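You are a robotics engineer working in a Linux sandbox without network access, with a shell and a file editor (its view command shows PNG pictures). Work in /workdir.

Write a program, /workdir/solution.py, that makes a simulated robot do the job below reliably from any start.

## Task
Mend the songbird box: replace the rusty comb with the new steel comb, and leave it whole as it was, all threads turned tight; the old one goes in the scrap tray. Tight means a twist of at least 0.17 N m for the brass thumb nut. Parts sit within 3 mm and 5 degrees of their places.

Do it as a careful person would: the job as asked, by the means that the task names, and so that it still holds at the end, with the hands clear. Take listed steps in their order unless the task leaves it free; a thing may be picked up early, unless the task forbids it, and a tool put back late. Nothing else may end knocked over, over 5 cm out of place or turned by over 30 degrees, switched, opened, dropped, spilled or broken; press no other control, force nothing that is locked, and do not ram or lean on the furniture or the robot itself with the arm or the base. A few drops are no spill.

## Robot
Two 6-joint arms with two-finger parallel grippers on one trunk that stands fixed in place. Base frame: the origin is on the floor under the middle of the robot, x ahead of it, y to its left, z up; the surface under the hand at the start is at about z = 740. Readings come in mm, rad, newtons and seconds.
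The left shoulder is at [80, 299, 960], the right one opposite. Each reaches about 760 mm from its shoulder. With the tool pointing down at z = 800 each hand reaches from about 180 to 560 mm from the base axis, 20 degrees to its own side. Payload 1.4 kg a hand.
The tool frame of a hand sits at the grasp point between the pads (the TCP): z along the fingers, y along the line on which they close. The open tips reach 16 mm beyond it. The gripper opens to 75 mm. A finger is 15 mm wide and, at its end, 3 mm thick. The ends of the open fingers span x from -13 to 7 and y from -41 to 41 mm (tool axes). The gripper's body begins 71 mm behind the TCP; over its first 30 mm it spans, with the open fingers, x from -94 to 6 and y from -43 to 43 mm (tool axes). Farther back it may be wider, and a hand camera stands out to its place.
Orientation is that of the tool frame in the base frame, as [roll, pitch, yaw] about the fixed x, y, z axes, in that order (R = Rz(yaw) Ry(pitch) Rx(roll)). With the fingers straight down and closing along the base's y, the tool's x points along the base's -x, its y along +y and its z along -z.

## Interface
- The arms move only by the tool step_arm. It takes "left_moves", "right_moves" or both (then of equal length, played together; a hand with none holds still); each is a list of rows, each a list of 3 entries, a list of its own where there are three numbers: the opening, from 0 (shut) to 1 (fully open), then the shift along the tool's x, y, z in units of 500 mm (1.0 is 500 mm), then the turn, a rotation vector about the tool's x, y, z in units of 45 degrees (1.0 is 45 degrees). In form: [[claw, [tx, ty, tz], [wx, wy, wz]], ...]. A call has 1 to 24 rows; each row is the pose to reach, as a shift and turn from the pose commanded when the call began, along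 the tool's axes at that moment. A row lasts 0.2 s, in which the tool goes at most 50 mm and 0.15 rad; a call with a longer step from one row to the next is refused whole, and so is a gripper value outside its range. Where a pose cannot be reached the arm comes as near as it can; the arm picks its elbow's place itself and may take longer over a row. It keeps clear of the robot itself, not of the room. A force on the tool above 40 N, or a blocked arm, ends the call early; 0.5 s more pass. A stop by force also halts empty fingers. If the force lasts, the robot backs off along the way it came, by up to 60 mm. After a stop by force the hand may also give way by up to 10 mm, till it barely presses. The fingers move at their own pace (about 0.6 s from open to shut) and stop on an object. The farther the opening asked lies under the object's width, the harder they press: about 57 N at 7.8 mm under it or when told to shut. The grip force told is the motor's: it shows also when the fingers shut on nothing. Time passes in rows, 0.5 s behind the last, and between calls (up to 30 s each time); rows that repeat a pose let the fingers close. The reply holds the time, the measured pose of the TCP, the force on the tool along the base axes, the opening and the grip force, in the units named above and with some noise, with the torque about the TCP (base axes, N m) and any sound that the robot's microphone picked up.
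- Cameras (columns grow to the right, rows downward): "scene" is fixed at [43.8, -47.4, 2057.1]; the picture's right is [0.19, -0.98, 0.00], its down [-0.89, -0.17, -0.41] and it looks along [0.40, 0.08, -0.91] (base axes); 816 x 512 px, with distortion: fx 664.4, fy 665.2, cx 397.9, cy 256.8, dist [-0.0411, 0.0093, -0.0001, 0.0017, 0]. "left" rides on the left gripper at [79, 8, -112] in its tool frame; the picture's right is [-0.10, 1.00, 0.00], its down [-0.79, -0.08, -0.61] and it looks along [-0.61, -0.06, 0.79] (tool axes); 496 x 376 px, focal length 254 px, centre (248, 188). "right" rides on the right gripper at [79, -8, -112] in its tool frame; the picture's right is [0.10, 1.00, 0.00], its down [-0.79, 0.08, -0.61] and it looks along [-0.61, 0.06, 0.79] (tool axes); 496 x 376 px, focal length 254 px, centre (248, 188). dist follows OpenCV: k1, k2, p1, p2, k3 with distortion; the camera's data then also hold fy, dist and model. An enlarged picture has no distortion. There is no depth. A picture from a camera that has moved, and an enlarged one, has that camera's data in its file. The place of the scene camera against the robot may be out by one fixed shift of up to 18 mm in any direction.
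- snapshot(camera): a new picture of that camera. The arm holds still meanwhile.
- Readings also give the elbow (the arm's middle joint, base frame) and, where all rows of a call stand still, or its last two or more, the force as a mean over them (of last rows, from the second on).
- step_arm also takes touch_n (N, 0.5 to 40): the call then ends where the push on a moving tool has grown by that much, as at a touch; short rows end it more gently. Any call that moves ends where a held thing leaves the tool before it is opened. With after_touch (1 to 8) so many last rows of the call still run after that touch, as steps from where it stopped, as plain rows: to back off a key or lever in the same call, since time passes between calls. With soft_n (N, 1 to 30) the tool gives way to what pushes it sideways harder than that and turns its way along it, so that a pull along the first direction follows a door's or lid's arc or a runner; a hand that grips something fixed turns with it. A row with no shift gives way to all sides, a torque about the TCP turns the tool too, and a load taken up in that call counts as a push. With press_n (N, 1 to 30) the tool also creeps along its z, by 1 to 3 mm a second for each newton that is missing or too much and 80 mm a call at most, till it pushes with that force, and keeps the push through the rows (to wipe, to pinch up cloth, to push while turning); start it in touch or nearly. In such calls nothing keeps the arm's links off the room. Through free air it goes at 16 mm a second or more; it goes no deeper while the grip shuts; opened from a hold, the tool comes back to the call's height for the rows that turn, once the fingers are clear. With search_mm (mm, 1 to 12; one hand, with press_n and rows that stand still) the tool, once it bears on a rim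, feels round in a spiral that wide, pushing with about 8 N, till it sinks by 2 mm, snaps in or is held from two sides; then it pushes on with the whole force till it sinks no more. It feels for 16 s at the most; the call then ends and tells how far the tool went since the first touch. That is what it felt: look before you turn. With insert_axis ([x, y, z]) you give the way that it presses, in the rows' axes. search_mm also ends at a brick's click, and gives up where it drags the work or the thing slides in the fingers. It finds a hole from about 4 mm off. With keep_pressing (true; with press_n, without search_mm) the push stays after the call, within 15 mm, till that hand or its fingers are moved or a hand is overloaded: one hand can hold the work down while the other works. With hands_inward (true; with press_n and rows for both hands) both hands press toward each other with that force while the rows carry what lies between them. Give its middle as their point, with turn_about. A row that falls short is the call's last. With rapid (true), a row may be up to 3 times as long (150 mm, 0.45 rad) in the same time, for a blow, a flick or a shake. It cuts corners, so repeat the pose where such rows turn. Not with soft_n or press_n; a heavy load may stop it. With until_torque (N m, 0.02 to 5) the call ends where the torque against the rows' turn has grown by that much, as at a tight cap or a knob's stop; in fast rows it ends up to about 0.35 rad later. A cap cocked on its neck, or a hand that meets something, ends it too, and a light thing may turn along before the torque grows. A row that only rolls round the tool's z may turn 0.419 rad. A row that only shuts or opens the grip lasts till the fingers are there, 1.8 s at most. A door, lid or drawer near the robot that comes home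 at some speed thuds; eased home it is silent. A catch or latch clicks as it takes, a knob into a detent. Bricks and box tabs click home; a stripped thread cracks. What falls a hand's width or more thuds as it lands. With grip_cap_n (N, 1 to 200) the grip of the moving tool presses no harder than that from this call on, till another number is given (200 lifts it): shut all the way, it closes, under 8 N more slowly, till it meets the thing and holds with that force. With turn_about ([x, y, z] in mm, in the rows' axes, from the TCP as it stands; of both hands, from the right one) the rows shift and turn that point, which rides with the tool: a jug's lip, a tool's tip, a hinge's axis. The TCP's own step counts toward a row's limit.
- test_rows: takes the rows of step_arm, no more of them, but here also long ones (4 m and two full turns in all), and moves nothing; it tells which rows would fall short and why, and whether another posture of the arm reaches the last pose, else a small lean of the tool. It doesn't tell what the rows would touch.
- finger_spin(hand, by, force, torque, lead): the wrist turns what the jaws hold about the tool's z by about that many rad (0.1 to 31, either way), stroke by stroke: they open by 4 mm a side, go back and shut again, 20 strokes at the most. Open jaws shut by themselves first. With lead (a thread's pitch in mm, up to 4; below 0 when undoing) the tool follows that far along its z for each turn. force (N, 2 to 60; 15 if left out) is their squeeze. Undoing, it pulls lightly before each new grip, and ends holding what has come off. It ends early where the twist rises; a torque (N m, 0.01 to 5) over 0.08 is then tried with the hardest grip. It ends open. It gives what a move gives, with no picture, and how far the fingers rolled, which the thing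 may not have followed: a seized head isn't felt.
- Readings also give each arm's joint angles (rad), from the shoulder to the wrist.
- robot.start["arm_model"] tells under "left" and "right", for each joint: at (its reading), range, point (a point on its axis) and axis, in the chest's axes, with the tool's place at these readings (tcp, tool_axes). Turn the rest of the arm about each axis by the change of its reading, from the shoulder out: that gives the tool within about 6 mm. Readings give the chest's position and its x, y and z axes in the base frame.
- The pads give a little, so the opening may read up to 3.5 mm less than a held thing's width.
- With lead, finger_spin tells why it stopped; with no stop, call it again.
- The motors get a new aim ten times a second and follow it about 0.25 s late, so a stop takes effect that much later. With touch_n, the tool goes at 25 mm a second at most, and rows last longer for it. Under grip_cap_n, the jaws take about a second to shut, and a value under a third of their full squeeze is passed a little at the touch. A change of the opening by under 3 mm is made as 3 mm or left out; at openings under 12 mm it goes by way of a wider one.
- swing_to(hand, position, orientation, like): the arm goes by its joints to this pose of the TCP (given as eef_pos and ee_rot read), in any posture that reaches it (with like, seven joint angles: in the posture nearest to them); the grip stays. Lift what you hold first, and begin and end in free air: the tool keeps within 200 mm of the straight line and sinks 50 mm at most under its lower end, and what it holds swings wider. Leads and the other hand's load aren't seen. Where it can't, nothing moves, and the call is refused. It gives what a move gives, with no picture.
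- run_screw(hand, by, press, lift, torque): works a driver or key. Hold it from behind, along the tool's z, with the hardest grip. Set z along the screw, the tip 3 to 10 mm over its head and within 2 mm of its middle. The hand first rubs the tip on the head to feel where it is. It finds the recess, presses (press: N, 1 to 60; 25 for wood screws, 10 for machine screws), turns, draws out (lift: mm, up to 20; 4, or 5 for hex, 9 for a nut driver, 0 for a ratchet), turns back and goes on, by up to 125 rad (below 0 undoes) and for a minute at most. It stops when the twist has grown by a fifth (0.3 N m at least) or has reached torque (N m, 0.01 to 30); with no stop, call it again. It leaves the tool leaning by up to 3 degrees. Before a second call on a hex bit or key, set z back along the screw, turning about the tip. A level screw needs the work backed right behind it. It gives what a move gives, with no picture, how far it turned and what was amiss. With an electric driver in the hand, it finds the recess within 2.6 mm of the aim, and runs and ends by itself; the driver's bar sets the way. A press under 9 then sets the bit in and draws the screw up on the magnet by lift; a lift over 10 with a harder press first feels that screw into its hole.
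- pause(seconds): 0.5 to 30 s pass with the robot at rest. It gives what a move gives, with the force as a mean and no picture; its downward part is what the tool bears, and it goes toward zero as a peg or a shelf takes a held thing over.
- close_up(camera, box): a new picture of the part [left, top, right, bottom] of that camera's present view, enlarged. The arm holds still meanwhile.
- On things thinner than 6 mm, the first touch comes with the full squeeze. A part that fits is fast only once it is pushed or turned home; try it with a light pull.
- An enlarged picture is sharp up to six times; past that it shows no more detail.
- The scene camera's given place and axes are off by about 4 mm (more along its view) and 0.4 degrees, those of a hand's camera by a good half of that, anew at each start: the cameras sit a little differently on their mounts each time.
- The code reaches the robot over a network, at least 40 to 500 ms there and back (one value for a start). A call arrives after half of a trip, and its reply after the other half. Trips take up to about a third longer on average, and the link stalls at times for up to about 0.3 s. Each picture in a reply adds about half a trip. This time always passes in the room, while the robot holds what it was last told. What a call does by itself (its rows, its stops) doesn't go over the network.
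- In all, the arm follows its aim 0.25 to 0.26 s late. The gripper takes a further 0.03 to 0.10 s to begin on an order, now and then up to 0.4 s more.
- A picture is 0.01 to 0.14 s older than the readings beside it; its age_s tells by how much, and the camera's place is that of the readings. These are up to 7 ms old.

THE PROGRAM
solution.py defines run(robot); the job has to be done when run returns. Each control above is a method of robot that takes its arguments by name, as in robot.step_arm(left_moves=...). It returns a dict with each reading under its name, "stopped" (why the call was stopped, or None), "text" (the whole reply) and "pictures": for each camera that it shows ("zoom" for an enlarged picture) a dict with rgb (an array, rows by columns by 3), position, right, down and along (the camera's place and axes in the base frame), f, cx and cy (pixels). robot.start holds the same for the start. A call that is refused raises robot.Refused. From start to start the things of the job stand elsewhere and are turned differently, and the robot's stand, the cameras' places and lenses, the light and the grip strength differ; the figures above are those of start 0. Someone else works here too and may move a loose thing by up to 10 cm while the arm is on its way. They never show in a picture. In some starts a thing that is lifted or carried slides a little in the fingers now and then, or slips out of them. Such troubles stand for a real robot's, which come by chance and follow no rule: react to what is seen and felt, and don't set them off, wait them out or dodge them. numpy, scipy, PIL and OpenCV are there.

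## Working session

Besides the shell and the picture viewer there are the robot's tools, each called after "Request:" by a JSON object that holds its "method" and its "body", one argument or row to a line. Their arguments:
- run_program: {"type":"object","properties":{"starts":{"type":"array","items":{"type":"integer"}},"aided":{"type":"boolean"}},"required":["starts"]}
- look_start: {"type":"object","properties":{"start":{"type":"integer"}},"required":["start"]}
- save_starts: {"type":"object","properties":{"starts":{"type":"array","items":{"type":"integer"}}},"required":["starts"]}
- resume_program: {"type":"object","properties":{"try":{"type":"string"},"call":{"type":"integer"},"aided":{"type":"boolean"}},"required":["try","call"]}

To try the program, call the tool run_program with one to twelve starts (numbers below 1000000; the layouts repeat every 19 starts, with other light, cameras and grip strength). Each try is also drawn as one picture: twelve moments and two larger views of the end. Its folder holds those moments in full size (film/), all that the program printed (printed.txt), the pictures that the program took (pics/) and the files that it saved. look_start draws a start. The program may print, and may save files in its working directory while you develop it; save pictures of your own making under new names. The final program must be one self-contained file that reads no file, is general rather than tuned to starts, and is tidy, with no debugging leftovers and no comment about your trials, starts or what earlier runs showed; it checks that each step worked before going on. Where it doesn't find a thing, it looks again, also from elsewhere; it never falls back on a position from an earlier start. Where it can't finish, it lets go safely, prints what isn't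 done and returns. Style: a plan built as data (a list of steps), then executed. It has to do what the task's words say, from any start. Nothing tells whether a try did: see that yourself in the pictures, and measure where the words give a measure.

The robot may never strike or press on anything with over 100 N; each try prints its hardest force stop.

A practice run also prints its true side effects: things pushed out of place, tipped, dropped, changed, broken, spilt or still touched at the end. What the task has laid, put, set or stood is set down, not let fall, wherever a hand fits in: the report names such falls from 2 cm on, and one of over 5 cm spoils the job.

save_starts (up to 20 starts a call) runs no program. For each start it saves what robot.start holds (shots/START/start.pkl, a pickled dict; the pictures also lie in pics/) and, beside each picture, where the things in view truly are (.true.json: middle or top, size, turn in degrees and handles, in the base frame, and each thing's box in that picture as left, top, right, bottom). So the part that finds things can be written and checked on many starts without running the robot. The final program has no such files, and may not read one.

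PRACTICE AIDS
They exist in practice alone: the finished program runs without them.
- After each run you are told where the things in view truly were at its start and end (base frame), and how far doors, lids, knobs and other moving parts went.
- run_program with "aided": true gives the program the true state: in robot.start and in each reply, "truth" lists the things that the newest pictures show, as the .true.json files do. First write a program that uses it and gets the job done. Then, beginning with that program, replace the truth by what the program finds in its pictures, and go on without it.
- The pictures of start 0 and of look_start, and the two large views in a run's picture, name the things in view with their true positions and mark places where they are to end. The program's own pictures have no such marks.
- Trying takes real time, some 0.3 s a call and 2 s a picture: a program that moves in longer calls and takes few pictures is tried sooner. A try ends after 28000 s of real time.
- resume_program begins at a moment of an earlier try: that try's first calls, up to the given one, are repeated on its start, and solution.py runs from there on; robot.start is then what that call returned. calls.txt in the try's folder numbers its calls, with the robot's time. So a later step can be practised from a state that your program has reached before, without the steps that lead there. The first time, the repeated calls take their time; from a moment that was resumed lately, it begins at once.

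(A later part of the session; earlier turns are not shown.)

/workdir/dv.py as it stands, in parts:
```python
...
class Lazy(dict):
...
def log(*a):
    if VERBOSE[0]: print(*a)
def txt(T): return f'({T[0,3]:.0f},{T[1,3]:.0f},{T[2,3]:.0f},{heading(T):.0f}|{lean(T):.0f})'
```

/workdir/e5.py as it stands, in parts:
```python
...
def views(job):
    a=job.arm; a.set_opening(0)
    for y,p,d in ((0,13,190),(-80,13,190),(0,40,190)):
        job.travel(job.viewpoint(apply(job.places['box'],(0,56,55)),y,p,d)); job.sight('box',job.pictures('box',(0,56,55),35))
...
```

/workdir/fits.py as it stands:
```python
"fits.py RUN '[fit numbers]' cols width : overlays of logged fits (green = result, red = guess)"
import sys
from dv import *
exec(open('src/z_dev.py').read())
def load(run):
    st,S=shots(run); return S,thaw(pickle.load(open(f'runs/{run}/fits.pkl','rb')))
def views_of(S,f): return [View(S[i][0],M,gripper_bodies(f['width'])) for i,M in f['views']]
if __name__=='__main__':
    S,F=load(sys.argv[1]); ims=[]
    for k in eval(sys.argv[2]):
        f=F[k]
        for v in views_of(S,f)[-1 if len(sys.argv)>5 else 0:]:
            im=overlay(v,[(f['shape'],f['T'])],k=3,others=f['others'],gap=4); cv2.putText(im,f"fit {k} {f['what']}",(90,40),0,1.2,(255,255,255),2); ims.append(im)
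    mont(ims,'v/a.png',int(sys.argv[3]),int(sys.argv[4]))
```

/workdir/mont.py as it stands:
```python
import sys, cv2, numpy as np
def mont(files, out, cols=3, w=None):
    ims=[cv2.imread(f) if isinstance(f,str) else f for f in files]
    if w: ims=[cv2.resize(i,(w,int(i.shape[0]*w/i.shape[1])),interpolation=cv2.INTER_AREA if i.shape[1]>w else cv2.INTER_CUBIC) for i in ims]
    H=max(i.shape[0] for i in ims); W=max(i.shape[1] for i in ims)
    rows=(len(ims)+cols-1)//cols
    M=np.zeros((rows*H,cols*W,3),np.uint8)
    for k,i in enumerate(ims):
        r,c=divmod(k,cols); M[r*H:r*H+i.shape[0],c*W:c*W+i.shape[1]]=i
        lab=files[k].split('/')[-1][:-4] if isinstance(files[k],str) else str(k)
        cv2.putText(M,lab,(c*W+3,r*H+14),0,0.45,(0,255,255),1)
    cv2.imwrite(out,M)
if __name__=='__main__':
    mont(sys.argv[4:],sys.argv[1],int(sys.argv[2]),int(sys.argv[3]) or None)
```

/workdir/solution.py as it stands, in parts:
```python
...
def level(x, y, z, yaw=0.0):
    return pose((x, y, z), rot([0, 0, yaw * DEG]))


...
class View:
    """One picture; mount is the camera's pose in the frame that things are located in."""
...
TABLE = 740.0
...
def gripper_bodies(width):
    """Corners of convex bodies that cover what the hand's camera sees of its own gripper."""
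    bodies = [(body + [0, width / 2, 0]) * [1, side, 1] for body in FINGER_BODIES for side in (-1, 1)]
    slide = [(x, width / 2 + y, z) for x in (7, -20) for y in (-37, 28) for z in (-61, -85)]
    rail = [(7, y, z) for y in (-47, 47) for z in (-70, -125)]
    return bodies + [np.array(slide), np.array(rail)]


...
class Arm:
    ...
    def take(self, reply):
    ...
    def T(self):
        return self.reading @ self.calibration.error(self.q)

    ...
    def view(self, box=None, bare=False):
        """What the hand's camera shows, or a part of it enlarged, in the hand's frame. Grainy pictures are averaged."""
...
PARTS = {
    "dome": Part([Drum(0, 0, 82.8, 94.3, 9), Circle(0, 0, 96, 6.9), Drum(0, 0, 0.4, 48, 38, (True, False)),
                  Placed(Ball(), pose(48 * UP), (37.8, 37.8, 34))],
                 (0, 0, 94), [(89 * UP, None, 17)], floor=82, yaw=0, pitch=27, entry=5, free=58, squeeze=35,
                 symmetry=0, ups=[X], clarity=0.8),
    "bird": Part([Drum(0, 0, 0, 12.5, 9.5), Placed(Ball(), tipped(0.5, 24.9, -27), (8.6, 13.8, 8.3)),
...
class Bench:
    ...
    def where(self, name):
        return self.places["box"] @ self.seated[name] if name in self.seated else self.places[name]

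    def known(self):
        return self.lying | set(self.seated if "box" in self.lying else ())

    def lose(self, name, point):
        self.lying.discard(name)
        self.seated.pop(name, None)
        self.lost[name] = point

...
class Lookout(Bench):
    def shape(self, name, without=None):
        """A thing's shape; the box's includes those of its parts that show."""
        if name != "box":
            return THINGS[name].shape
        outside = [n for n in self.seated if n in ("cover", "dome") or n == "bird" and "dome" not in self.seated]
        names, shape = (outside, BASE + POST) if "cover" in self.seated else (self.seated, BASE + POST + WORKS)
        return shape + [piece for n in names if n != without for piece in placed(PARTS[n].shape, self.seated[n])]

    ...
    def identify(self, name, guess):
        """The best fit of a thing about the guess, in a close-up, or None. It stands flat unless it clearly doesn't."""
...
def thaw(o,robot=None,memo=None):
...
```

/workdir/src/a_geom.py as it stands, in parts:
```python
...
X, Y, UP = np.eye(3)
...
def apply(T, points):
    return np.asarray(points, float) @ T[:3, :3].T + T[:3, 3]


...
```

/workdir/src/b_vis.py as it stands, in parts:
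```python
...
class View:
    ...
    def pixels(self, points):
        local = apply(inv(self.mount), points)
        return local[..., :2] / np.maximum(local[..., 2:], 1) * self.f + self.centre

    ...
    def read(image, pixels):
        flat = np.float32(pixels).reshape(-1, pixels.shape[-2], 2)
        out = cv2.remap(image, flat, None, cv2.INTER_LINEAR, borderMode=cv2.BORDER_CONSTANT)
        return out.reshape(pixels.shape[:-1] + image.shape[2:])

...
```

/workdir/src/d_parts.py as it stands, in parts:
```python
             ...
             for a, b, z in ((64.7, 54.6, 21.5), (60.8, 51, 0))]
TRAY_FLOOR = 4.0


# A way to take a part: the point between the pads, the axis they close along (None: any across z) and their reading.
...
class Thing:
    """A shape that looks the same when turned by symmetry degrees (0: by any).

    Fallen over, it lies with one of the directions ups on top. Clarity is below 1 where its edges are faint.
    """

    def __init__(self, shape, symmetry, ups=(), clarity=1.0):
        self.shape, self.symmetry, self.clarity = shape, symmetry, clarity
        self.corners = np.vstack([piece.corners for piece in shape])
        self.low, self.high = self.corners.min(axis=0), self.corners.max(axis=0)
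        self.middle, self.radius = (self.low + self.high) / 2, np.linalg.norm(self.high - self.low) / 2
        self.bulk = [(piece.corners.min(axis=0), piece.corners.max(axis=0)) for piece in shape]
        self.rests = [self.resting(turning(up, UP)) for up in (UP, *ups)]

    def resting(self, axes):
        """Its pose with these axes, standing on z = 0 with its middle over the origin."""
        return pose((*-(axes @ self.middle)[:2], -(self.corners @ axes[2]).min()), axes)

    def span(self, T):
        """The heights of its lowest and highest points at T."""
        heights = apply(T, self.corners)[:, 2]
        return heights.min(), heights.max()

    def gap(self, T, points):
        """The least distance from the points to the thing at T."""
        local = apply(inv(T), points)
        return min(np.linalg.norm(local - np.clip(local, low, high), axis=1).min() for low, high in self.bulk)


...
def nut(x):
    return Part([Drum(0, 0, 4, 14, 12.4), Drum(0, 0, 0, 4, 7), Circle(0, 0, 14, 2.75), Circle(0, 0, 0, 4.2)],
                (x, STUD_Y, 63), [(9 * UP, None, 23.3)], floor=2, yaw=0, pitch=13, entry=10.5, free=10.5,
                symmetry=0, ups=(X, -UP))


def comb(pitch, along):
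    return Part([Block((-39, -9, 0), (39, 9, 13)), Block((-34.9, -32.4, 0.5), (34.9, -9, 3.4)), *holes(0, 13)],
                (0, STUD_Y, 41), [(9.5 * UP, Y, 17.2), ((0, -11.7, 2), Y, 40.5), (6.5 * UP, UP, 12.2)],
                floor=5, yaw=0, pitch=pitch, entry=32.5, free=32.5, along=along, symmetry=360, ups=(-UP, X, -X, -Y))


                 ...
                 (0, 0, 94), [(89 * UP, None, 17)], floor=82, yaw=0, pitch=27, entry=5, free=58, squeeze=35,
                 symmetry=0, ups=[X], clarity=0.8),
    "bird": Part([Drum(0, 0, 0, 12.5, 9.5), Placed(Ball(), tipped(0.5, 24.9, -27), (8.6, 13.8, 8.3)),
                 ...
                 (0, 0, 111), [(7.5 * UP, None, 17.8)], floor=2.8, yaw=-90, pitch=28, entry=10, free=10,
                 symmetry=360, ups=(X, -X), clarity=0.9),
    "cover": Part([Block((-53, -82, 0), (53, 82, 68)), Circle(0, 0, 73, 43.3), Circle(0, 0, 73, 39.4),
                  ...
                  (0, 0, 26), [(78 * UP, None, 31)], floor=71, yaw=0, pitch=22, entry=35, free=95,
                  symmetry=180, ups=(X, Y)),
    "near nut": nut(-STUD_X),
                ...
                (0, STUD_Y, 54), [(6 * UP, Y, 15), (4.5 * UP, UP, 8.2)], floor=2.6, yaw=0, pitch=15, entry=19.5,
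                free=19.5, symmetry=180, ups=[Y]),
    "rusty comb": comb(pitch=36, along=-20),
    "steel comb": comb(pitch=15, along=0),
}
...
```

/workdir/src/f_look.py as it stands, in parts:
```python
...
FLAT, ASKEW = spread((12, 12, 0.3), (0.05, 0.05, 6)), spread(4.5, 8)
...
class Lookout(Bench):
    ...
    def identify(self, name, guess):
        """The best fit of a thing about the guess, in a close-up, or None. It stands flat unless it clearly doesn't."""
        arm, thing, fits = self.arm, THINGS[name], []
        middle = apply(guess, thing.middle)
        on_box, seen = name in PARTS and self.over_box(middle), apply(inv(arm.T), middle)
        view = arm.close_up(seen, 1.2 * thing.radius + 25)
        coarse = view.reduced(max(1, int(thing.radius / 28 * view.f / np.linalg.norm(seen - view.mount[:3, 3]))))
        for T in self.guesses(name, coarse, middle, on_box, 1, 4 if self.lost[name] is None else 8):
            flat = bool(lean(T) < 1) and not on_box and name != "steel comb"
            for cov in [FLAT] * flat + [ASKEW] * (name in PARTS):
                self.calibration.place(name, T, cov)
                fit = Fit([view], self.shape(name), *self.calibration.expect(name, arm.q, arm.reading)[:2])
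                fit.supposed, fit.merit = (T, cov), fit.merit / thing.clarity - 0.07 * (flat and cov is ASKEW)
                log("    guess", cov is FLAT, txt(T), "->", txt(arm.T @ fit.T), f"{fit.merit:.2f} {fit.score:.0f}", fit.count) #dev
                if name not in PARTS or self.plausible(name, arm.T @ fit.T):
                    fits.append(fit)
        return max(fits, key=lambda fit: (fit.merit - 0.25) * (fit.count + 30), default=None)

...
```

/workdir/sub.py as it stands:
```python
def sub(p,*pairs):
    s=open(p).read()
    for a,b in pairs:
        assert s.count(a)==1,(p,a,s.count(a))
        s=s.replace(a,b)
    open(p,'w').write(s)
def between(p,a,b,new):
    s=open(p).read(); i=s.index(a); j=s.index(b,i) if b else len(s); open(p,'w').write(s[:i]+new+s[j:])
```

View /workdir/v/c.png

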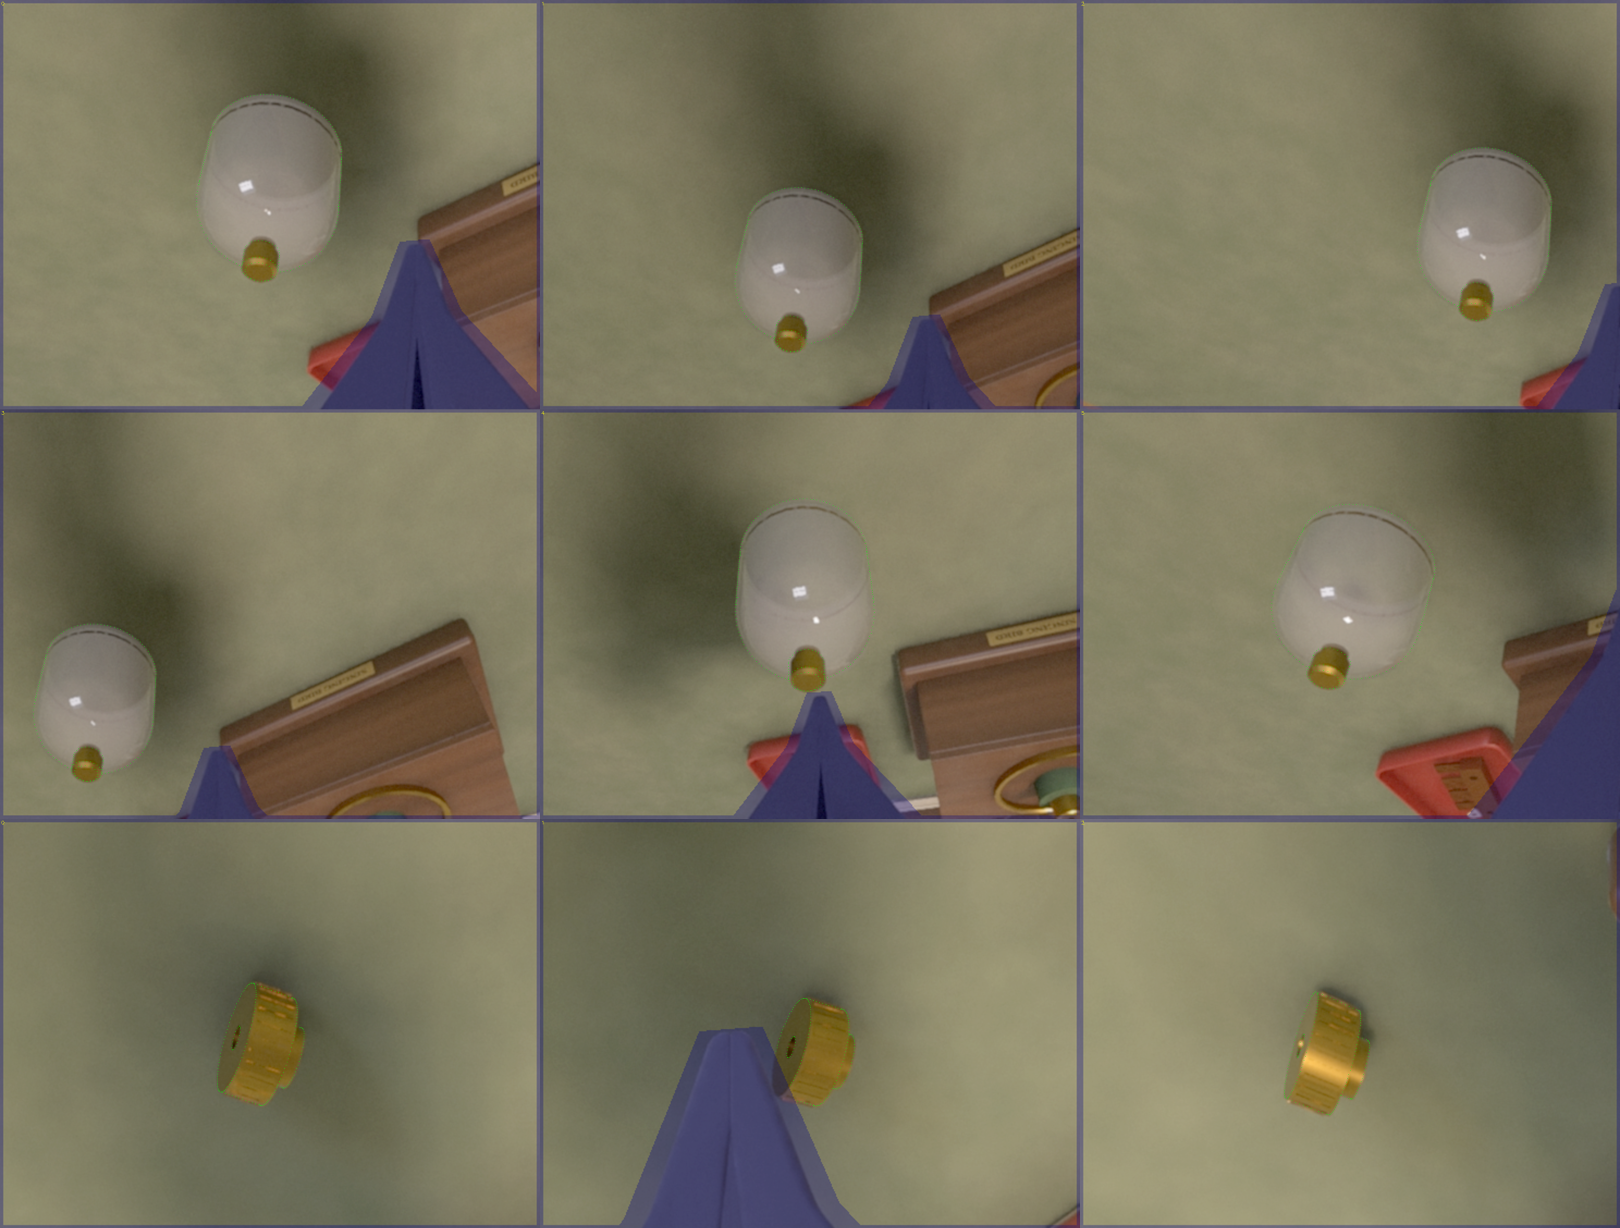

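```bash
cd /workdir; cat > t22.py <<'EOF'
"false positives: identify each part on clutter close-ups"
import sys,os,pickle,time
os.environ['OMP_NUM_THREADS']=os.environ['OPENBLAS_NUM_THREADS']='1'
sys.path.insert(0,'.')
import solution as S
from solution import *
import dv
cv2.setNumThreads(1)
S.log=lambda *a:None
def go(a):
    run,tag,n0,n1,name=a; out=[]
    L=pickle.load(open(f'runs/{run}/log.pkl','rb')); job=thaw(pickle.load(open(f'runs/{run}/ck_{tag}.pkl','rb'))['job']); arm=job.arm; last=None
    job.outlines={}; was=job.where(name) if name in job.known() else None; job.lose(name,np.r_[400,0,TABLE]); seen=[]
    for i in range(n0+1,min(n1+1,len(L))):
        n,kw,r,_=L[i]
        if n=='step_arm': arm.take(r); last=None
        elif 'box' in kw and kw['box']!=last:
            last=kw['box']; p=dv.Lazy(r['pics']['zoom'],run=run); view=View(p,arm.mount,gripper_bodies(arm.width))
            C=arm.T@arm.mount; ray=C[:3,:3]@np.r_[(np.array(view.free.shape[::-1])/2-view.centre)/view.f,1]; c=C[:3,3]+ray*(TABLE+8-C[2,3])/ray[2]
            if any(np.linalg.norm(c-o)<25 for o in seen) or c[0]<200: continue
            seen.append(c)
            arm.close_up=lambda *a:view
            f=job.identify(name,level(*c[:2],TABLE))
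            if f: W=arm.T@f.T; out.append((name,round(f.merit,2),run,i,txt(W),f.count,'TRUE' if was is not None and np.linalg.norm(W[:3,3]-was[:3,3])<15 else ''))
    return out
if __name__=='__main__':
    jobs=[(r,t,a,b,n) for r,t,a,b in(('025_start120','14r480',480,630),('026_start128','17r645',645,726)) for n in('dome','bird','far nut','bar','rusty comb','cover')]
    import multiprocessing as mp
    with mp.Pool(2) as P: R=[x for o in P.map(go,jobs,1) for x in o]
    for n in PARTS:
        r=sorted([x for x in R if x[0]==n],key=lambda x:-x[1])
        if r: print(n,len(r)); print(*[x[1:] for x in r[:6]],sep='\n')
EOF
time python t22.py
```

```text
dome 79
(np.float64(0.87), '025_start120', 591, '(728,394,784,97|96)', 149, '')
(np.float64(0.68), '026_start128', 655, '(386,63,740,0|0)', 237, '')
(np.float64(0.67), '026_start128', 651, '(386,63,740,-0|0)', 258, '')
(np.float64(0.66), '026_start128', 653, '(386,63,740,-0|0)', 226, '')
(np.float64(0.62), '025_start120', 536, '(720,393,790,90|92)', 337, '')
(np.float64(0.62), '026_start128', 723, '(740,417,786,85|89)', 209, '')
bird 77
(np.float64(0.53), '025_start120', 511, '(394,240,740,80|0)', 223, 'TRUE')
(np.float64(0.4), '025_start120', 490, '(450,-32,740,36|0)', 170, '')
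(np.float64(0.38), '025_start120', 489, '(732,110,741,-81|0)', 122, '')
(np.float64(0.36), '026_start128', 672, '(606,25,750,-105|88)', 113, '')
(np.float64(0.35), '025_start120', 536, '(734,394,749,-88|92)', 190, '')
(np.float64(0.35), '025_start120', 554, '(278,837,749,177|88)', 226, '')
cover 77
(np.float64(0.83), '025_start120', 521, '(702,331,825,100|79)', 165, '')
(np.float64(0.74), '025_start120', 537, '(279,734,795,-82|84)', 103, '')
(np.float64(0.71), '025_start120', 553, '(224,740,794,-95|87)', 98, '')
(np.float64(0.67), '025_start120', 551, '(296,757,792,-103|80)', 138, '')
(np.float64(0.64), '025_start120', 554, '(282,898,793,-4|92)', 253, '')
(np.float64(0.62), '025_start120', 522, '(704,252,799,166|83)', 127, '')
far nut 79
(np.float64(0.62), '025_start120', 486, '(456,-28,753,20|90)', 227, '')
(np.float64(0.6), '025_start120', 490, '(455,-27,756,21|90)', 121, '')
(np.float64(0.57), '025_start120', 505, '(589,-9,756,-102|109)', 272, '')
(np.float64(0.56), '025_start120', 581, '(458,-34,748,19|90)', 161, '')
(np.float64(0.54), '025_start120', 520, '(647,73,746,-118|90)', 197, '')
(np.float64(0.54), '025_start120', 536, '(739,380,758,-91|88)', 186, '')
bar 79
(np.float64(0.69), '025_start120', 536, '(743,385,757,177|88)', 271, '')
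(np.float64(0.67), '025_start120', 487, '(719,62,748,-93|100)', 317, '')
(np.float64(0.67), '025_start120', 521, '(745,388,754,-170|84)', 277, '')
(np.float64(0.65), '025_start120', 539, '(335,375,749,104|67)', 354, '')
(np.float64(0.64), '025_start120', 554, '(279,846,755,-86|92)', 344, '')
(np.float64(0.63), '025_start120', 591, '(744,390,750,-168|84)', 268, '')
rusty comb 78
(np.float64(0.64), '026_start128', 672, '(625,11,740,-13|0)', 237, 'TRUE')
(np.float64(0.64), '026_start128', 686, '(627,9,740,-13|0)', 227, 'TRUE')
(np.float64(0.62), '025_start120', 505, '(616,-27,757,46|177)', 337, 'TRUE')
(np.float64(0.62), '025_start120', 554, '(266,824,780,-177|88)', 350, '')
(np.float64(0.62), '026_start128', 697, '(628,8,740,-13|0)', 188, 'TRUE')
(np.float64(0.61), '025_start120', 521, '(731,392,781,103|96)', 302, '')
real	7m24.905s
user	14m3.419s
sys	0m3.616s
```

```bash
cd /workdir
cat > t23.py <<'EOF'
"colour of parts in logged sights"
import sys
from fits import *
def colour(view,piece,T):
    mask=np.zeros_like(view.free); cv2.fillConvexPoly(mask,cv2.convexHull(np.int32(view.pixels(apply(T,piece.corners)))),1)
    t=view.tone[(mask&view.free)>0]
    return np.median(np.diff(t),axis=0) if len(t)>30 else np.full(2,np.nan), np.median(t) if len(t) else 0
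for run in sys.argv[1:]:
    S,F=load(run); out={}
    for f in F:
        if f['what'] in PARTS:
            i,M=f['views'][-1]; v=View(S[i][0],M,gripper_bodies(f['width']))
            c,b=colour(v,PARTS[f['what']].shape[0],f['T']); out.setdefault(f['what'],[]).append(np.r_[c,b])
    print(run)
    for n,c in out.items():
        c=np.array(c); m=np.nanmedian(c,0); d=np.linalg.norm(c[:,:2]-m[:2],axis=1); print(f'  {n:11s}',len(c),m,'dev',np.nanpercentile(d,[50,80,100]))
EOF
python t23.py 026_start128 026_start131 025_start120 024_start107 2>&1 | grep -v Warn
```

```text
026_start128
  steel comb  13 [-0.1  -0.21  4.16] dev [0.02 0.04 0.05]
  dome        4 [-0.29 -1.    3.9 ] dev [0.04 0.32 0.73]
  bird        9 [-0.24 -0.78  3.38] dev [0.12 0.15 0.24]
  cover       9 [-0.36 -0.4   3.68] dev [0.01 0.03 0.03]
  near nut    9 [-0.34 -1.04  3.75] dev [0.04 0.13 0.26]
  far nut     9 [-0.34 -1.05  3.68] dev [0.04 0.16 0.2 ]
  bar         9 [-0.36 -0.86  3.46] dev [0.06 0.18 0.2 ]
  rusty comb  3 [-0.6  -0.52  3.44] dev [0.04 0.06 0.08]
026_start131
  steel comb  19 [-0.14 -0.29  4.15] dev [0.05 0.07 0.11]
  dome        14 [-0.31 -1.1   4.  ] dev [0.05 0.06 0.09]
  bird        9 [-0.26 -0.86  3.42] dev [0.11 0.19 0.31]
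  cover       9 [-0.38 -0.45  3.66] dev [0.02 0.03 0.04]
  near nut    9 [-0.33 -1.07  3.84] dev [0.04 0.14 0.16]
  far nut     9 [-0.37 -1.11  3.84] dev [0.04 0.19 0.26]
  bar         9 [-0.36 -1.07  3.78] dev [0.03 0.05 0.1 ]
  rusty comb  3 [-0.62 -0.54  3.43] dev [0.04 0.04 0.04]
025_start120
  steel comb  13 [-0.1  -0.21  4.21] dev [0.04 0.04 0.05]
  dome        3 [-0.28 -1.05  4.1 ] dev [0.01 0.02 0.02]
  bird        3 [-0.22 -0.85  3.8 ] dev [0.01 0.09 0.15]
  cover       3 [-0.35 -0.41  3.71] dev [0.01 0.02 0.03]
  near nut    6 [-0.33 -1.06  3.94] dev [0.08 0.12 0.74]
  far nut     9 [-0.3  -1.08  3.86] dev [0.04 0.06 0.11]
  bar         9 [-0.34 -1.14  4.16] dev [0.01 0.09 0.09]
  rusty comb  3 [-0.57 -0.5   3.68] dev [0.03 0.03 0.03]
024_start107
  steel comb  12 [-0.13 -0.26  4.07] dev [0.02 0.08 0.09]
  dome        9 [-0.31 -1.02  3.91] dev [0.05 0.09 0.15]
  bird        9 [-0.26 -0.8   3.46] dev [0.11 0.14 0.21]
  cover       9 [-0.4  -0.4   3.51] dev [0.01 0.01 0.04]
  near nut    14 [-0.34 -1.07  3.94] dev [0.02 0.1  0.27]
  far nut     11 [-0.36 -1.09  3.95] dev [0.02 0.2  0.79]
  bar         9 [-0.34 -1.07  4.03] dev [0.02 0.03 0.04]
  rusty comb  3 [-0.61 -0.49  3.45] dev [0.04 0.04 0.05]
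```

```bash
cd /workdir; cat > t23.py <<'EOF'
"colour of parts in logged sights"
import sys,glob,os
os.environ['OMP_NUM_THREADS']=os.environ['OPENBLAS_NUM_THREADS']='1'
from fits import *
def colour(view,piece,T):
    mask=np.zeros_like(view.free); cv2.fillConvexPoly(mask,cv2.convexHull(np.int32(view.pixels(apply(T,piece.corners)))),1)
    t=view.tone[(mask&view.free)>0]
    return np.median(np.diff(t),axis=0) if len(t)>30 else np.full(2,np.nan), np.median(t) if len(t) else 0
def go(run):
    if not os.path.exists(f'runs/{run}/fits.pkl'): return []
    S,F=load(run); out=[]
    for f in F:
        if f['what'] in PARTS and not f['others'] and np.linalg.norm(f['T'][:3,3]+f['T'][:3,2]*PARTS[f['what']].grip)>30:
            i,M=f['views'][-1]; v=View(S[i][0],M,gripper_bodies(f['width']))
            c,b=colour(v,PARTS[f['what']].shape[0],f['T']); out.append((f['what'],run,np.r_[c,b]))
    return out
R=[x for d in sorted(glob.glob('runs/02[456]_start*')) for x in go(d[5:])]
for n in PARTS:
    c=np.array([x[2] for x in R if x[0]==n]); m=np.nanmedian(c,0); d=np.linalg.norm(c[:,:2]-m[:2],axis=1); print(f'  {n:11s}',len(c),m,'dev',np.nanpercentile(d,[50,80,95,100]),np.nanpercentile(c,[2,98],axis=0).T.ravel())
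EOF
time python t23.py 2>&1 | grep -v Warn
```

```text
  dome        56 [-0.3  -1.07  4.  ] dev [0.03 0.04 0.06 0.79] [-0.34 -0.24 -1.12 -1.02  3.83  4.14]
  bird        72 [-0.25 -0.8   3.64] dev [0.08 0.14 0.19 0.22] [-0.3  -0.18 -1.   -0.66  3.38  3.97]
  cover       52 [-0.38 -0.42  3.65] dev [0.03 0.04 0.06 0.07] [-0.44 -0.34 -0.44 -0.38  3.41  3.8 ]
  near nut    44 [-0.34 -1.1   3.96] dev [0.04 0.08 0.12 0.72] [-0.39 -0.24 -1.18 -0.78  3.69  4.23]
  far nut     43 [-0.34 -1.1   3.92] dev [0.03 0.07 0.34 0.79] [-0.4  -0.06 -1.15 -0.42  3.58  4.33]
  bar         38 [-0.35 -1.09  3.89] dev [0.04 0.07 0.24 0.75] [-0.41 -0.2  -1.17 -0.73  3.45  4.2 ]
  rusty comb  70 [-0.59 -0.52  3.53] dev [0.04 0.06 0.07 0.09] [-0.66 -0.53 -0.58 -0.46  3.35  3.7 ]
  steel comb  98 [-0.12 -0.22  4.21] dev [0.04 0.07 0.11 0.6 ] [-0.19 -0.04 -0.38 -0.15  3.7   4.57]
real	0m12.482s
user	0m7.386s
sys	0m2.720s
```

```bash
cd /workdir; sed -i "s/file=p\['file'\],//" t22.py; time python t22.py; cat > t24.py <<'EOF'
from dv import *
R=pickle.load(open('v/t22.pkl','rb'))
TINT={'dome':(-.31,-1.07),'bird':(-.25,-.8),'far nut':(-.34,-1.08),'bar':(-.34,-1.08),'steel comb':(-.12,-.22),'cover':(-.38,-.42)}
def even(r):
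    w=(r['way']@np.array([[1,.7,0,-.7],[0,.7,1,.7]]))**6; m=r['hits']@w/(w.sum(0)+1); s=np.sqrt(w.sum(0)+1e-6); return np.exp(np.log(np.maximum(m,.03))@s/s.sum())
for n in TINT:
    print(n)
    for r in sorted([r for r in R if r['name']==n],key=lambda r:-r['merit'])[:9]:
        print('  ',r['run'][-3:],r['call'],txt(r['W']),f"merit {r['merit']:.2f} share {r['hits'].mean():.2f} even {even(r):.2f} seen {r['count']/r['whole']:.2f} n {r['count']} tint {np.linalg.norm(r['tint']-TINT[n]):.2f}",r['true'] or '')
EOF
python t24.py
```

```text
296
dome
   120 591 (728,394,784,97|96) merit 0.87 share 0.86 even 0.79 seen 0.33 n 149 tint inf 
   128 655 (386,63,740,0|0) merit 0.68 share 0.61 even 0.61 seen 1.00 n 237 tint 0.02 
   128 651 (386,63,740,-0|0) merit 0.67 share 0.59 even 0.59 seen 1.00 n 258 tint 0.03 
   128 653 (386,63,740,-0|0) merit 0.66 share 0.60 even 0.60 seen 1.00 n 226 tint 0.09 
   120 536 (720,393,790,90|92) merit 0.62 share 0.55 even 0.53 seen 0.72 n 337 tint 0.85 
   120 537 (265,761,774,166|78) merit 0.60 share 0.62 even 0.54 seen 0.25 n 116 tint inf 
   128 681 (387,61,740,0|0) merit 0.43 share 0.39 even 0.39 seen 1.00 n 212 tint 0.01 
   120 489 (724,69,785,-89|87) merit 0.43 share 0.40 even 0.38 seen 0.48 n 234 tint 0.89 
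   128 725 (273,805,788,174|88) merit 0.41 share 0.39 even 0.36 seen 1.00 n 216 tint 0.75 
bird
   120 511 (394,240,740,80|0) merit 0.53 share 0.53 even 0.52 seen 0.83 n 223 tint 0.22 True
   120 490 (450,-32,740,36|0) merit 0.40 share 0.42 even 0.39 seen 0.69 n 170 tint 0.21 
   120 489 (732,110,741,-81|0) merit 0.38 share 0.42 even 0.34 seen 0.58 n 122 tint 0.70 
   120 554 (278,837,749,177|88) merit 0.35 share 0.36 even 0.32 seen 0.90 n 226 tint 0.49 
   120 536 (734,394,749,-88|92) merit 0.35 share 0.37 even 0.34 seen 1.01 n 190 tint 0.67 
   120 566 (576,-91,749,108|73) merit 0.33 share 0.34 even 0.34 seen 0.80 n 202 tint 1.05 
   120 581 (595,-45,745,153|80) merit 0.31 share 0.31 even 0.31 seen 1.00 n 268 tint 0.48 
   120 522 (738,251,749,-94|91) merit 0.31 share 0.32 even 0.29 seen 0.99 n 191 tint 0.66 
   120 574 (306,54,747,-141|90) merit 0.30 share 0.29 even 0.21 seen 1.01 n 260 tint 0.45 
far nut
   120 486 (456,-28,753,20|90) merit 0.62 share 0.71 even 0.66 seen 1.00 n 227 tint 0.05 
   120 490 (455,-27,756,21|90) merit 0.60 share 0.75 even 0.69 seen 0.59 n 121 tint 0.04 
   120 505 (589,-9,756,-102|109) merit 0.57 share 0.66 even 0.48 seen 0.99 n 272 tint 1.09 
   120 581 (458,-34,748,19|90) merit 0.56 share 0.68 even 0.64 seen 0.67 n 161 tint 0.10 
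   120 554 (282,838,752,-5|92) merit 0.54 share 0.62 even 0.50 seen 1.01 n 240 tint 0.97 
   120 536 (739,380,758,-91|88) merit 0.54 share 0.63 even 0.41 seen 1.00 n 186 tint 0.96 
   120 520 (647,73,746,-118|90) merit 0.54 share 0.63 even 0.48 seen 1.00 n 197 tint 0.74 
   120 530 (511,241,754,90|75) merit 0.52 share 0.59 even 0.42 seen 1.00 n 237 tint 0.75 
   120 551 (281,823,754,-5|92) merit 0.50 share 0.60 even 0.57 seen 0.68 n 164 tint 0.99 
bar
   120 536 (743,385,757,177|88) merit 0.69 share 0.66 even 0.43 seen 1.00 n 271 tint 0.97 
   120 487 (719,62,748,-93|100) merit 0.67 share 0.74 even 0.58 seen 1.00 n 317 tint 0.99 
   120 521 (745,388,754,-170|84) merit 0.67 share 0.69 even 0.59 seen 1.38 n 277 tint 0.97 
   120 539 (335,375,749,104|67) merit 0.65 share 0.72 even 0.62 seen 1.01 n 354 tint 0.64 
   120 554 (279,846,755,-86|92) merit 0.64 share 0.70 even 0.62 seen 1.00 n 344 tint 0.97 
   120 591 (744,390,750,-168|84) merit 0.63 share 0.67 even 0.55 seen 1.37 n 268 tint 0.97 
   120 604 (607,331,752,-14|107) merit 0.62 share 0.67 even 0.55 seen 0.93 n 429 tint 0.54 
   120 519 (569,329,755,178|78) merit 0.61 share 0.67 even 0.57 seen 1.00 n 367 tint 0.53 
   120 491 (518,47,748,-4|73) merit 0.60 share 0.65 even 0.45 seen 1.00 n 430 tint 0.75 
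steel comb
   120 522 (730,250,787,86|89) merit 0.65 share 0.72 even 0.71 seen 0.70 n 288 tint 0.09 
   120 520 (711,105,792,64|98) merit 0.64 share 0.74 even 0.72 seen 0.73 n 247 tint 0.12 
   120 521 (731,379,782,96|84) merit 0.63 share 0.70 even 0.66 seen 0.82 n 278 tint 0.09 
   120 591 (725,393,786,98|96) merit 0.61 share 0.75 even 0.74 seen 0.44 n 143 tint 0.08 
   120 554 (279,817,783,168|92) merit 0.61 share 0.66 even 0.63 seen 0.80 n 364 tint 0.08 
   128 676 (168,-60,786,-4|106) merit 0.61 share 0.71 even 0.58 seen 1.00 n 211 tint 0.36 
   120 538 (524,790,787,128|90) merit 0.60 share 0.68 even 0.52 seen 0.79 n 277 tint 0.05 
   120 529 (699,319,750,95|27) merit 0.59 share 0.66 even 0.52 seen 1.00 n 332 tint 0.08 
   120 530 (472,231,785,70|105) merit 0.55 share 0.50 even 0.35 seen 1.01 n 488 tint 0.21 
cover
   128 684 (650,277,795,-89|90) merit 0.48 share 0.50 even 0.49 seen 1.00 n 567 tint 0.33 
   128 721 (282,892,795,174|88) merit 0.47 share 0.50 even 0.47 seen 1.00 n 479 tint 0.23 
   128 698 (565,-3,830,64|89) merit 0.40 share 0.47 even 0.40 seen 0.70 n 232 tint 0.25 
   128 662 (544,469,787,-163|70) merit 0.39 share 0.45 even 0.45 seen 0.74 n 289 tint 0.34 
   128 674 (264,-116,819,-88|76) merit 0.34 share 0.37 even 0.24 seen 0.87 n 559 tint 0.34 
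   128 710 (373,651,797,-95|95) merit 0.34 share 0.37 even 0.25 seen 0.78 n 380 tint 0.36 
   128 676 (264,-115,820,-86|76) merit 0.33 share 0.35 even 0.21 seen 0.88 n 639 tint 0.34 
   128 652 (494,369,797,-173|84) merit 0.33 share 0.37 even 0.24 seen 0.71 n 321 tint 0.34 
   128 725 (346,685,796,-102|88) merit 0.32 share 0.35 even 0.30 seen 0.80 n 288 tint 0.35 
real	3m53.830s
user	7m37.682s
sys	0m2.294s
```

```bash
cd /workdir; python - <<'EOF'
from sub import sub
sub('src/d_parts.py',
('''TRAY_FLOOR = 4.0
''','''TRAY_FLOOR = 4.0
BRASS, GILT, WOOD, RUST, STEEL = np.array([(-0.33, -1.07), (-0.25, -0.85), (-0.38, -0.42), (-0.59, -0.52), (-0.12, -0.22)])
'''),
('''    Fallen over, it lies with one of the directions ups on top. Clarity is below 1 where its edges are faint.
    """

    def __init__(self, shape, symmetry, ups=(), clarity=1.0):
        self.shape, self.symmetry, self.clarity = shape, symmetry, clarity''',
'''    Fallen over, it lies with one of the directions ups on top. Tint is the colour of the shape's first piece.
    Clarity is below 1 where its edges are faint.
    """

    def __init__(self, shape, symmetry, ups=(), tint=None, clarity=1.0):
        self.shape, self.symmetry, self.tint, self.clarity = shape, symmetry, tint, clarity'''),
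('''    def gap(self, T, points):
        """The least distance from the points to the thing at T."""''','''    def off_colour(self, fit):
        """How far the colour under a fit is from the thing's own."""
        if self.tint is None:
            return 0.0
        return np.linalg.norm(fit.views[-1].tint(apply(fit.T, self.shape[0].corners)) - self.tint)

    def gap(self, T, points):
        """The least distance from the points to the thing at T."""'''),
('symmetry=0, ups=(X, -UP))','symmetry=0, ups=(X, -UP), tint=BRASS)'),
('def comb(pitch, along):','def comb(pitch, along, tint):'),
('''free=32.5, along=along, symmetry=360, ups=(-UP, X, -X, -Y))''','''free=32.5, along=along,
                symmetry=360, ups=(-UP, -Y), tint=tint)'''),
('symmetry=0, ups=[X], clarity=0.8)','symmetry=0, ups=[X], tint=BRASS, clarity=0.7)'),
('symmetry=360, ups=(X, -X), clarity=0.9)','symmetry=360, ups=(X, -X), tint=GILT, clarity=0.85)'),
('symmetry=180, ups=(X, Y)),','symmetry=180, ups=(X, Y), tint=WOOD),'),
('symmetry=180, ups=[Y]),','symmetry=180, ups=[Y], tint=BRASS),'),
('comb(pitch=36, along=-20)','comb(pitch=36, along=-20, tint=RUST)'),
('comb(pitch=15, along=0)','comb(pitch=15, along=0, tint=STEEL)'))
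sub('src/f_look.py',
('''fit.merit / thing.clarity - 0.07 * (flat and cov is ASKEW)
''','''fit.merit / thing.clarity - 0.07 * (flat and cov is ASKEW)
                fit.merit -= np.clip(thing.off_colour(fit) - 0.22, 0, 1)
'''))
EOF
cat >> t23.py <<'EOF'
for n,run,c in R:
    d=np.linalg.norm(c[:2]-PARTS[n].tint)
    if not d<0.22: print(n,run,c,round(d,2))
EOF
python t23.py 2>&1 | grep -v Warn | tail -n +9; grep -H TROUBLE runs/02[456]*/dbg.txt | grep "not where\|missed" | cut -c6-120 | sort | uniq -c
```

```text
far nut 024_start107 [-0.06 -0.37  4.4 ] 0.76
bar 024_start110 [-0.01 -0.43  3.69] 0.71
bar 024_start110 [-0.36 -0.84  3.42] 0.23
near nut 025_start114 [-0.36 -0.84  3.47] 0.24
steel comb 025_start116 [-0.69 -0.01  4.23] 0.6
far nut 025_start125 [-0.05 -0.44  4.31] 0.69
near nut 026_start127 [-0.08 -0.42  4.28] 0.69
dome 026_start128 [-0.03 -0.32  3.69] 0.8
bird 026_start131 [-0.25 -0.6   3.25] 0.25
far nut 026_start135 [-0.32 -0.74  3.24] 0.33
      1 024_start107/dbg.txt:!! TROUBLE turn the far nut on tight the far nut is not where it was
      1 024_start108/dbg.txt:!! TROUBLE take the bird off the fingers missed the bird
      1 024_start110/dbg.txt:!! TROUBLE put the bar on the bar is not where it was
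      1 025_start114/dbg.txt:!! TROUBLE take the near nut off the near nut is not where it was
      1 025_start120/dbg.txt:!! TROUBLE turn the near nut on tight the near nut is not where it was
      1 025_start122/dbg.txt:!! TROUBLE turn the near nut on tight the near nut is not where it was
      1 025_start125/dbg.txt:!! TROUBLE turn the far nut on tight the far nut is not where it was
      1 026_start127/dbg.txt:!! TROUBLE turn the near nut on tight the near nut is not where it was
      1 026_start128/dbg.txt:!! TROUBLE put the dome on the dome is not where it was
```

```bash
cd /workdir; python - <<'EOF'
from fits import *
S,F=load('025_start116')
for k,f in enumerate(F):
    if f['what']=='steel comb':
        i,M=f['views'][-1]; v=View(S[i][0],M,gripper_bodies(f['width'])); print(k,i,v.tint(apply(f['T'],f['shape'][0].corners)),txt(f['hand']@f['T']))
EOF
```

```text
5 16 [-0.69 -0.01] (630,-84,765,-108|19)
66 159 [-0.05 -0.22] (613,390,748,40|11)
67 160 [-0.04 -0.22] (615,389,748,40|11)
68 161 [-0.04 -0.22] (614,389,747,40|11)
69 162 [-0.04 -0.22] (615,389,747,40|11)
70 163 [-0.04 -0.22] (607,388,760,40|13)
71 164 [-0.03 -0.22] (363,504,761,34|2)
72 165 [-0.03 -0.22] (369,508,740,34|0)
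73 166 [-0.06 -0.23] (370,508,740,34|0)
74 167 [-0.04 -0.22] (370,508,740,34|0)
75 168 [-0.04 -0.22] (370,508,740,34|0)
76 169 [-0.04 -0.21] (364,503,759,34|1)
77 171 [-0.07 -0.18] (533,194,827,-1|1)
79 173 [-0.07 -0.18] (533,194,816,-1|1)
```

```bash
cd /workdir; cat > t25.py <<'EOF'
import sys,glob,os,re
from fits import *
out={}
for d in sorted(glob.glob('runs/02[1456]_start*')):
    run=d[5:]
    if not os.path.exists(d+'/fits.pkl'): continue
    S,F=load(run)
    for m in re.finditer(r'  sight (.*?) fit(\d+) .*share=([\d.]+)',open(d+'/dbg.txt').read()):
        if m[1] not in PARTS or int(m[2])>=len(F): continue
        f=F[int(m[2])]; i,M=f['views'][-1]; v=View(S[i][0],M,gripper_bodies(f['width'])); c=v.tint(apply(f['T'],PARTS[m[1]].shape[0].corners)); dd=np.linalg.norm(c-PARTS[m[1]].tint)
        out.setdefault(m[1],[]).append(dd)
        if dd>0.33: print(run,m[1],m[2],m[3],c,round(dd,2))
for n,d in out.items(): print(n,len(d),np.percentile(d,[50,90,97]))
EOF
python t25.py
```

```text
021_start102 bar 73 0.15 [-0.08 -0.46] 0.66
024_start107 far nut 86 0.05 [-0.06 -0.37] 0.76
024_start110 bar 79 0.10 [-0.01 -0.43] 0.71
024_start110 bar 82 0.72 [-0.36 -0.62] 0.45
024_start110 bar 83 0.72 [-0.36 -0.6 ] 0.47
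025_start114 near nut 58 0.25 [-0.34 -0.62] 0.45
025_start116 steel comb 5 0.63 [-0.69 -0.01] 0.6
025_start120 near nut 110 0.12 [-0.03 -0.38] 0.75
025_start122 near nut 107 0.07 [-0.02 -0.36] 0.78
025_start125 far nut 88 0.04 [-0.05 -0.44] 0.69
026_start127 near nut 96 0.05 [-0.08 -0.42] 0.69
026_start128 dome 131 0.23 [-0.03 -0.32] 0.8
026_start135 far nut 56 0.79 [-0.32 -0.74] 0.33
steel comb 206 [0.04 0.09 0.11]
dome 109 [0.05 0.09 0.13]
bird 107 [0.11 0.23 0.3 ]
cover 111 [0.03 0.05 0.06]
near nut 120 [0.04 0.09 0.33]
far nut 115 [0.05 0.09 0.19]
bar 128 [0.06 0.11 0.31]
rusty comb 28 [0.05 0.08 0.1 ]
```

```bash
cd /workdir; cat > t25.py <<'EOF'
import sys,glob,os,re
from fits import *
out={}
for d in sorted(glob.glob('runs/02[1456]_start*')):
    run=d[5:]
    if not os.path.exists(d+'/fits.pkl'): continue
    S,F=load(run)
    for m in re.finditer(r'  sight (.*?) fit(\d+) .*share=([\d.]+)',open(d+'/dbg.txt').read()):
        if m[1] not in PARTS or int(m[2])>=len(F): continue
        f=F[int(m[2])]; i,M=f['views'][-1]; v=View(S[i][0],M,gripper_bodies(f['width']))
        cover=np.zeros_like(v.free); cv2.fillConvexPoly(cover,cv2.convexHull(np.int32(v.pixels(apply(f['T'],PARTS[m[1]].shape[0].corners)))),1)
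        out.setdefault(m[1] if float(m[3])>0.3 else 'absent',[]).append(np.median(v.rgb[cover&v.free>0],axis=0))
pickle.dump(out,open('v/t25.pkl','wb'))
for n,c in out.items():
    c=np.array(c,float); print(n,len(c),'darkest',c[np.argsort(c.sum(1))[:2]].ravel())
    for k in (12,4):
        t=np.diff(np.log(c+k)); m=np.median(t,0); print('   ',k,m,np.percentile(np.linalg.norm(t-m,axis=1),[50,90,97,100]))
    t=c[:,[0,2]]/c.sum(1,keepdims=True); m=np.median(t,0); print('   chroma',m,np.percentile(np.linalg.norm(t-m,axis=1),[50,90,97,100])*4)
EOF
python t25.py
```

```text
steel comb 206 darkest [32. 25. 15. 37. 26. 14.]
    12 [-0.12 -0.23] [0.04 0.1  0.12 0.6 ]
    4 [-0.13 -0.27] [0.06 0.12 0.18 0.66]
   chroma [0.4  0.26] [0.05 0.14 0.22 0.54]
dome 108 darkest [49. 33.  4. 50. 33.  4.]
    12 [-0.29 -1.08] [0.04 0.08 0.11 0.14]
    4 [-0.34 -1.53] [0.06 0.12 0.16 0.29]
   chroma [0.56 0.06] [0.04 0.08 0.11 0.17]
bird 107 darkest [16. 11.  1. 16. 11.  2.]
    12 [-0.21 -0.73] [0.08 0.23 0.37 0.43]
    4 [-0.27 -1.1 ] [0.1  0.29 0.45 0.51]
   chroma [0.53 0.08] [0.11 0.2  0.26 0.34]
cover 111 darkest [28. 16.  7. 33. 19.  8.]
    12 [-0.34 -0.42] [0.04 0.07 0.08 0.09]
    4 [-0.42 -0.56] [0.06 0.12 0.14 0.16]
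   chroma [0.51 0.16] [0.07 0.18 0.2  0.26]
near nut 116 darkest [41. 23.  3. 44. 28.  3.]
    12 [-0.33 -1.11] [0.04 0.08 0.12 0.28]
    4 [-0.38 -1.55] [0.07 0.15 0.17 0.27]
   chroma [0.57 0.05] [0.05 0.1  0.13 0.17]
far nut 113 darkest [33. 17.  2. 37. 23.  2.]
    12 [-0.33 -1.12] [0.04 0.1  0.17 0.41]
    4 [-0.38 -1.59] [0.07 0.14 0.19 0.38]
   chroma [0.57 0.05] [0.05 0.11 0.17 0.25]
bar 125 darkest [23. 13.  1. 24. 13.  1.]
    12 [-0.35 -1.1 ] [0.05 0.13 0.24 0.45]
    4 [-0.41 -1.53] [0.07 0.14 0.19 0.32]
   chroma [0.58 0.05] [0.06 0.12 0.15 0.24]
rusty comb 28 darkest [43. 18.  5. 46. 18.  5.]
    12 [-0.63 -0.59] [0.04 0.05 0.08 0.08]
    4 [-0.77 -0.88] [0.06 0.09 0.11 0.12]
   chroma [0.65 0.08] [0.06 0.13 0.19 0.19]
absent 10 darkest [29. 12.  3. 31. 31. 16.]
    12 [-0.06 -0.42] [0.06 0.5  0.68 0.75]
    4 [-0.07 -0.5 ] [0.09 0.77 1.02 1.12]
   chroma [0.41 0.22] [0.08 1.02 1.13 1.18]
```

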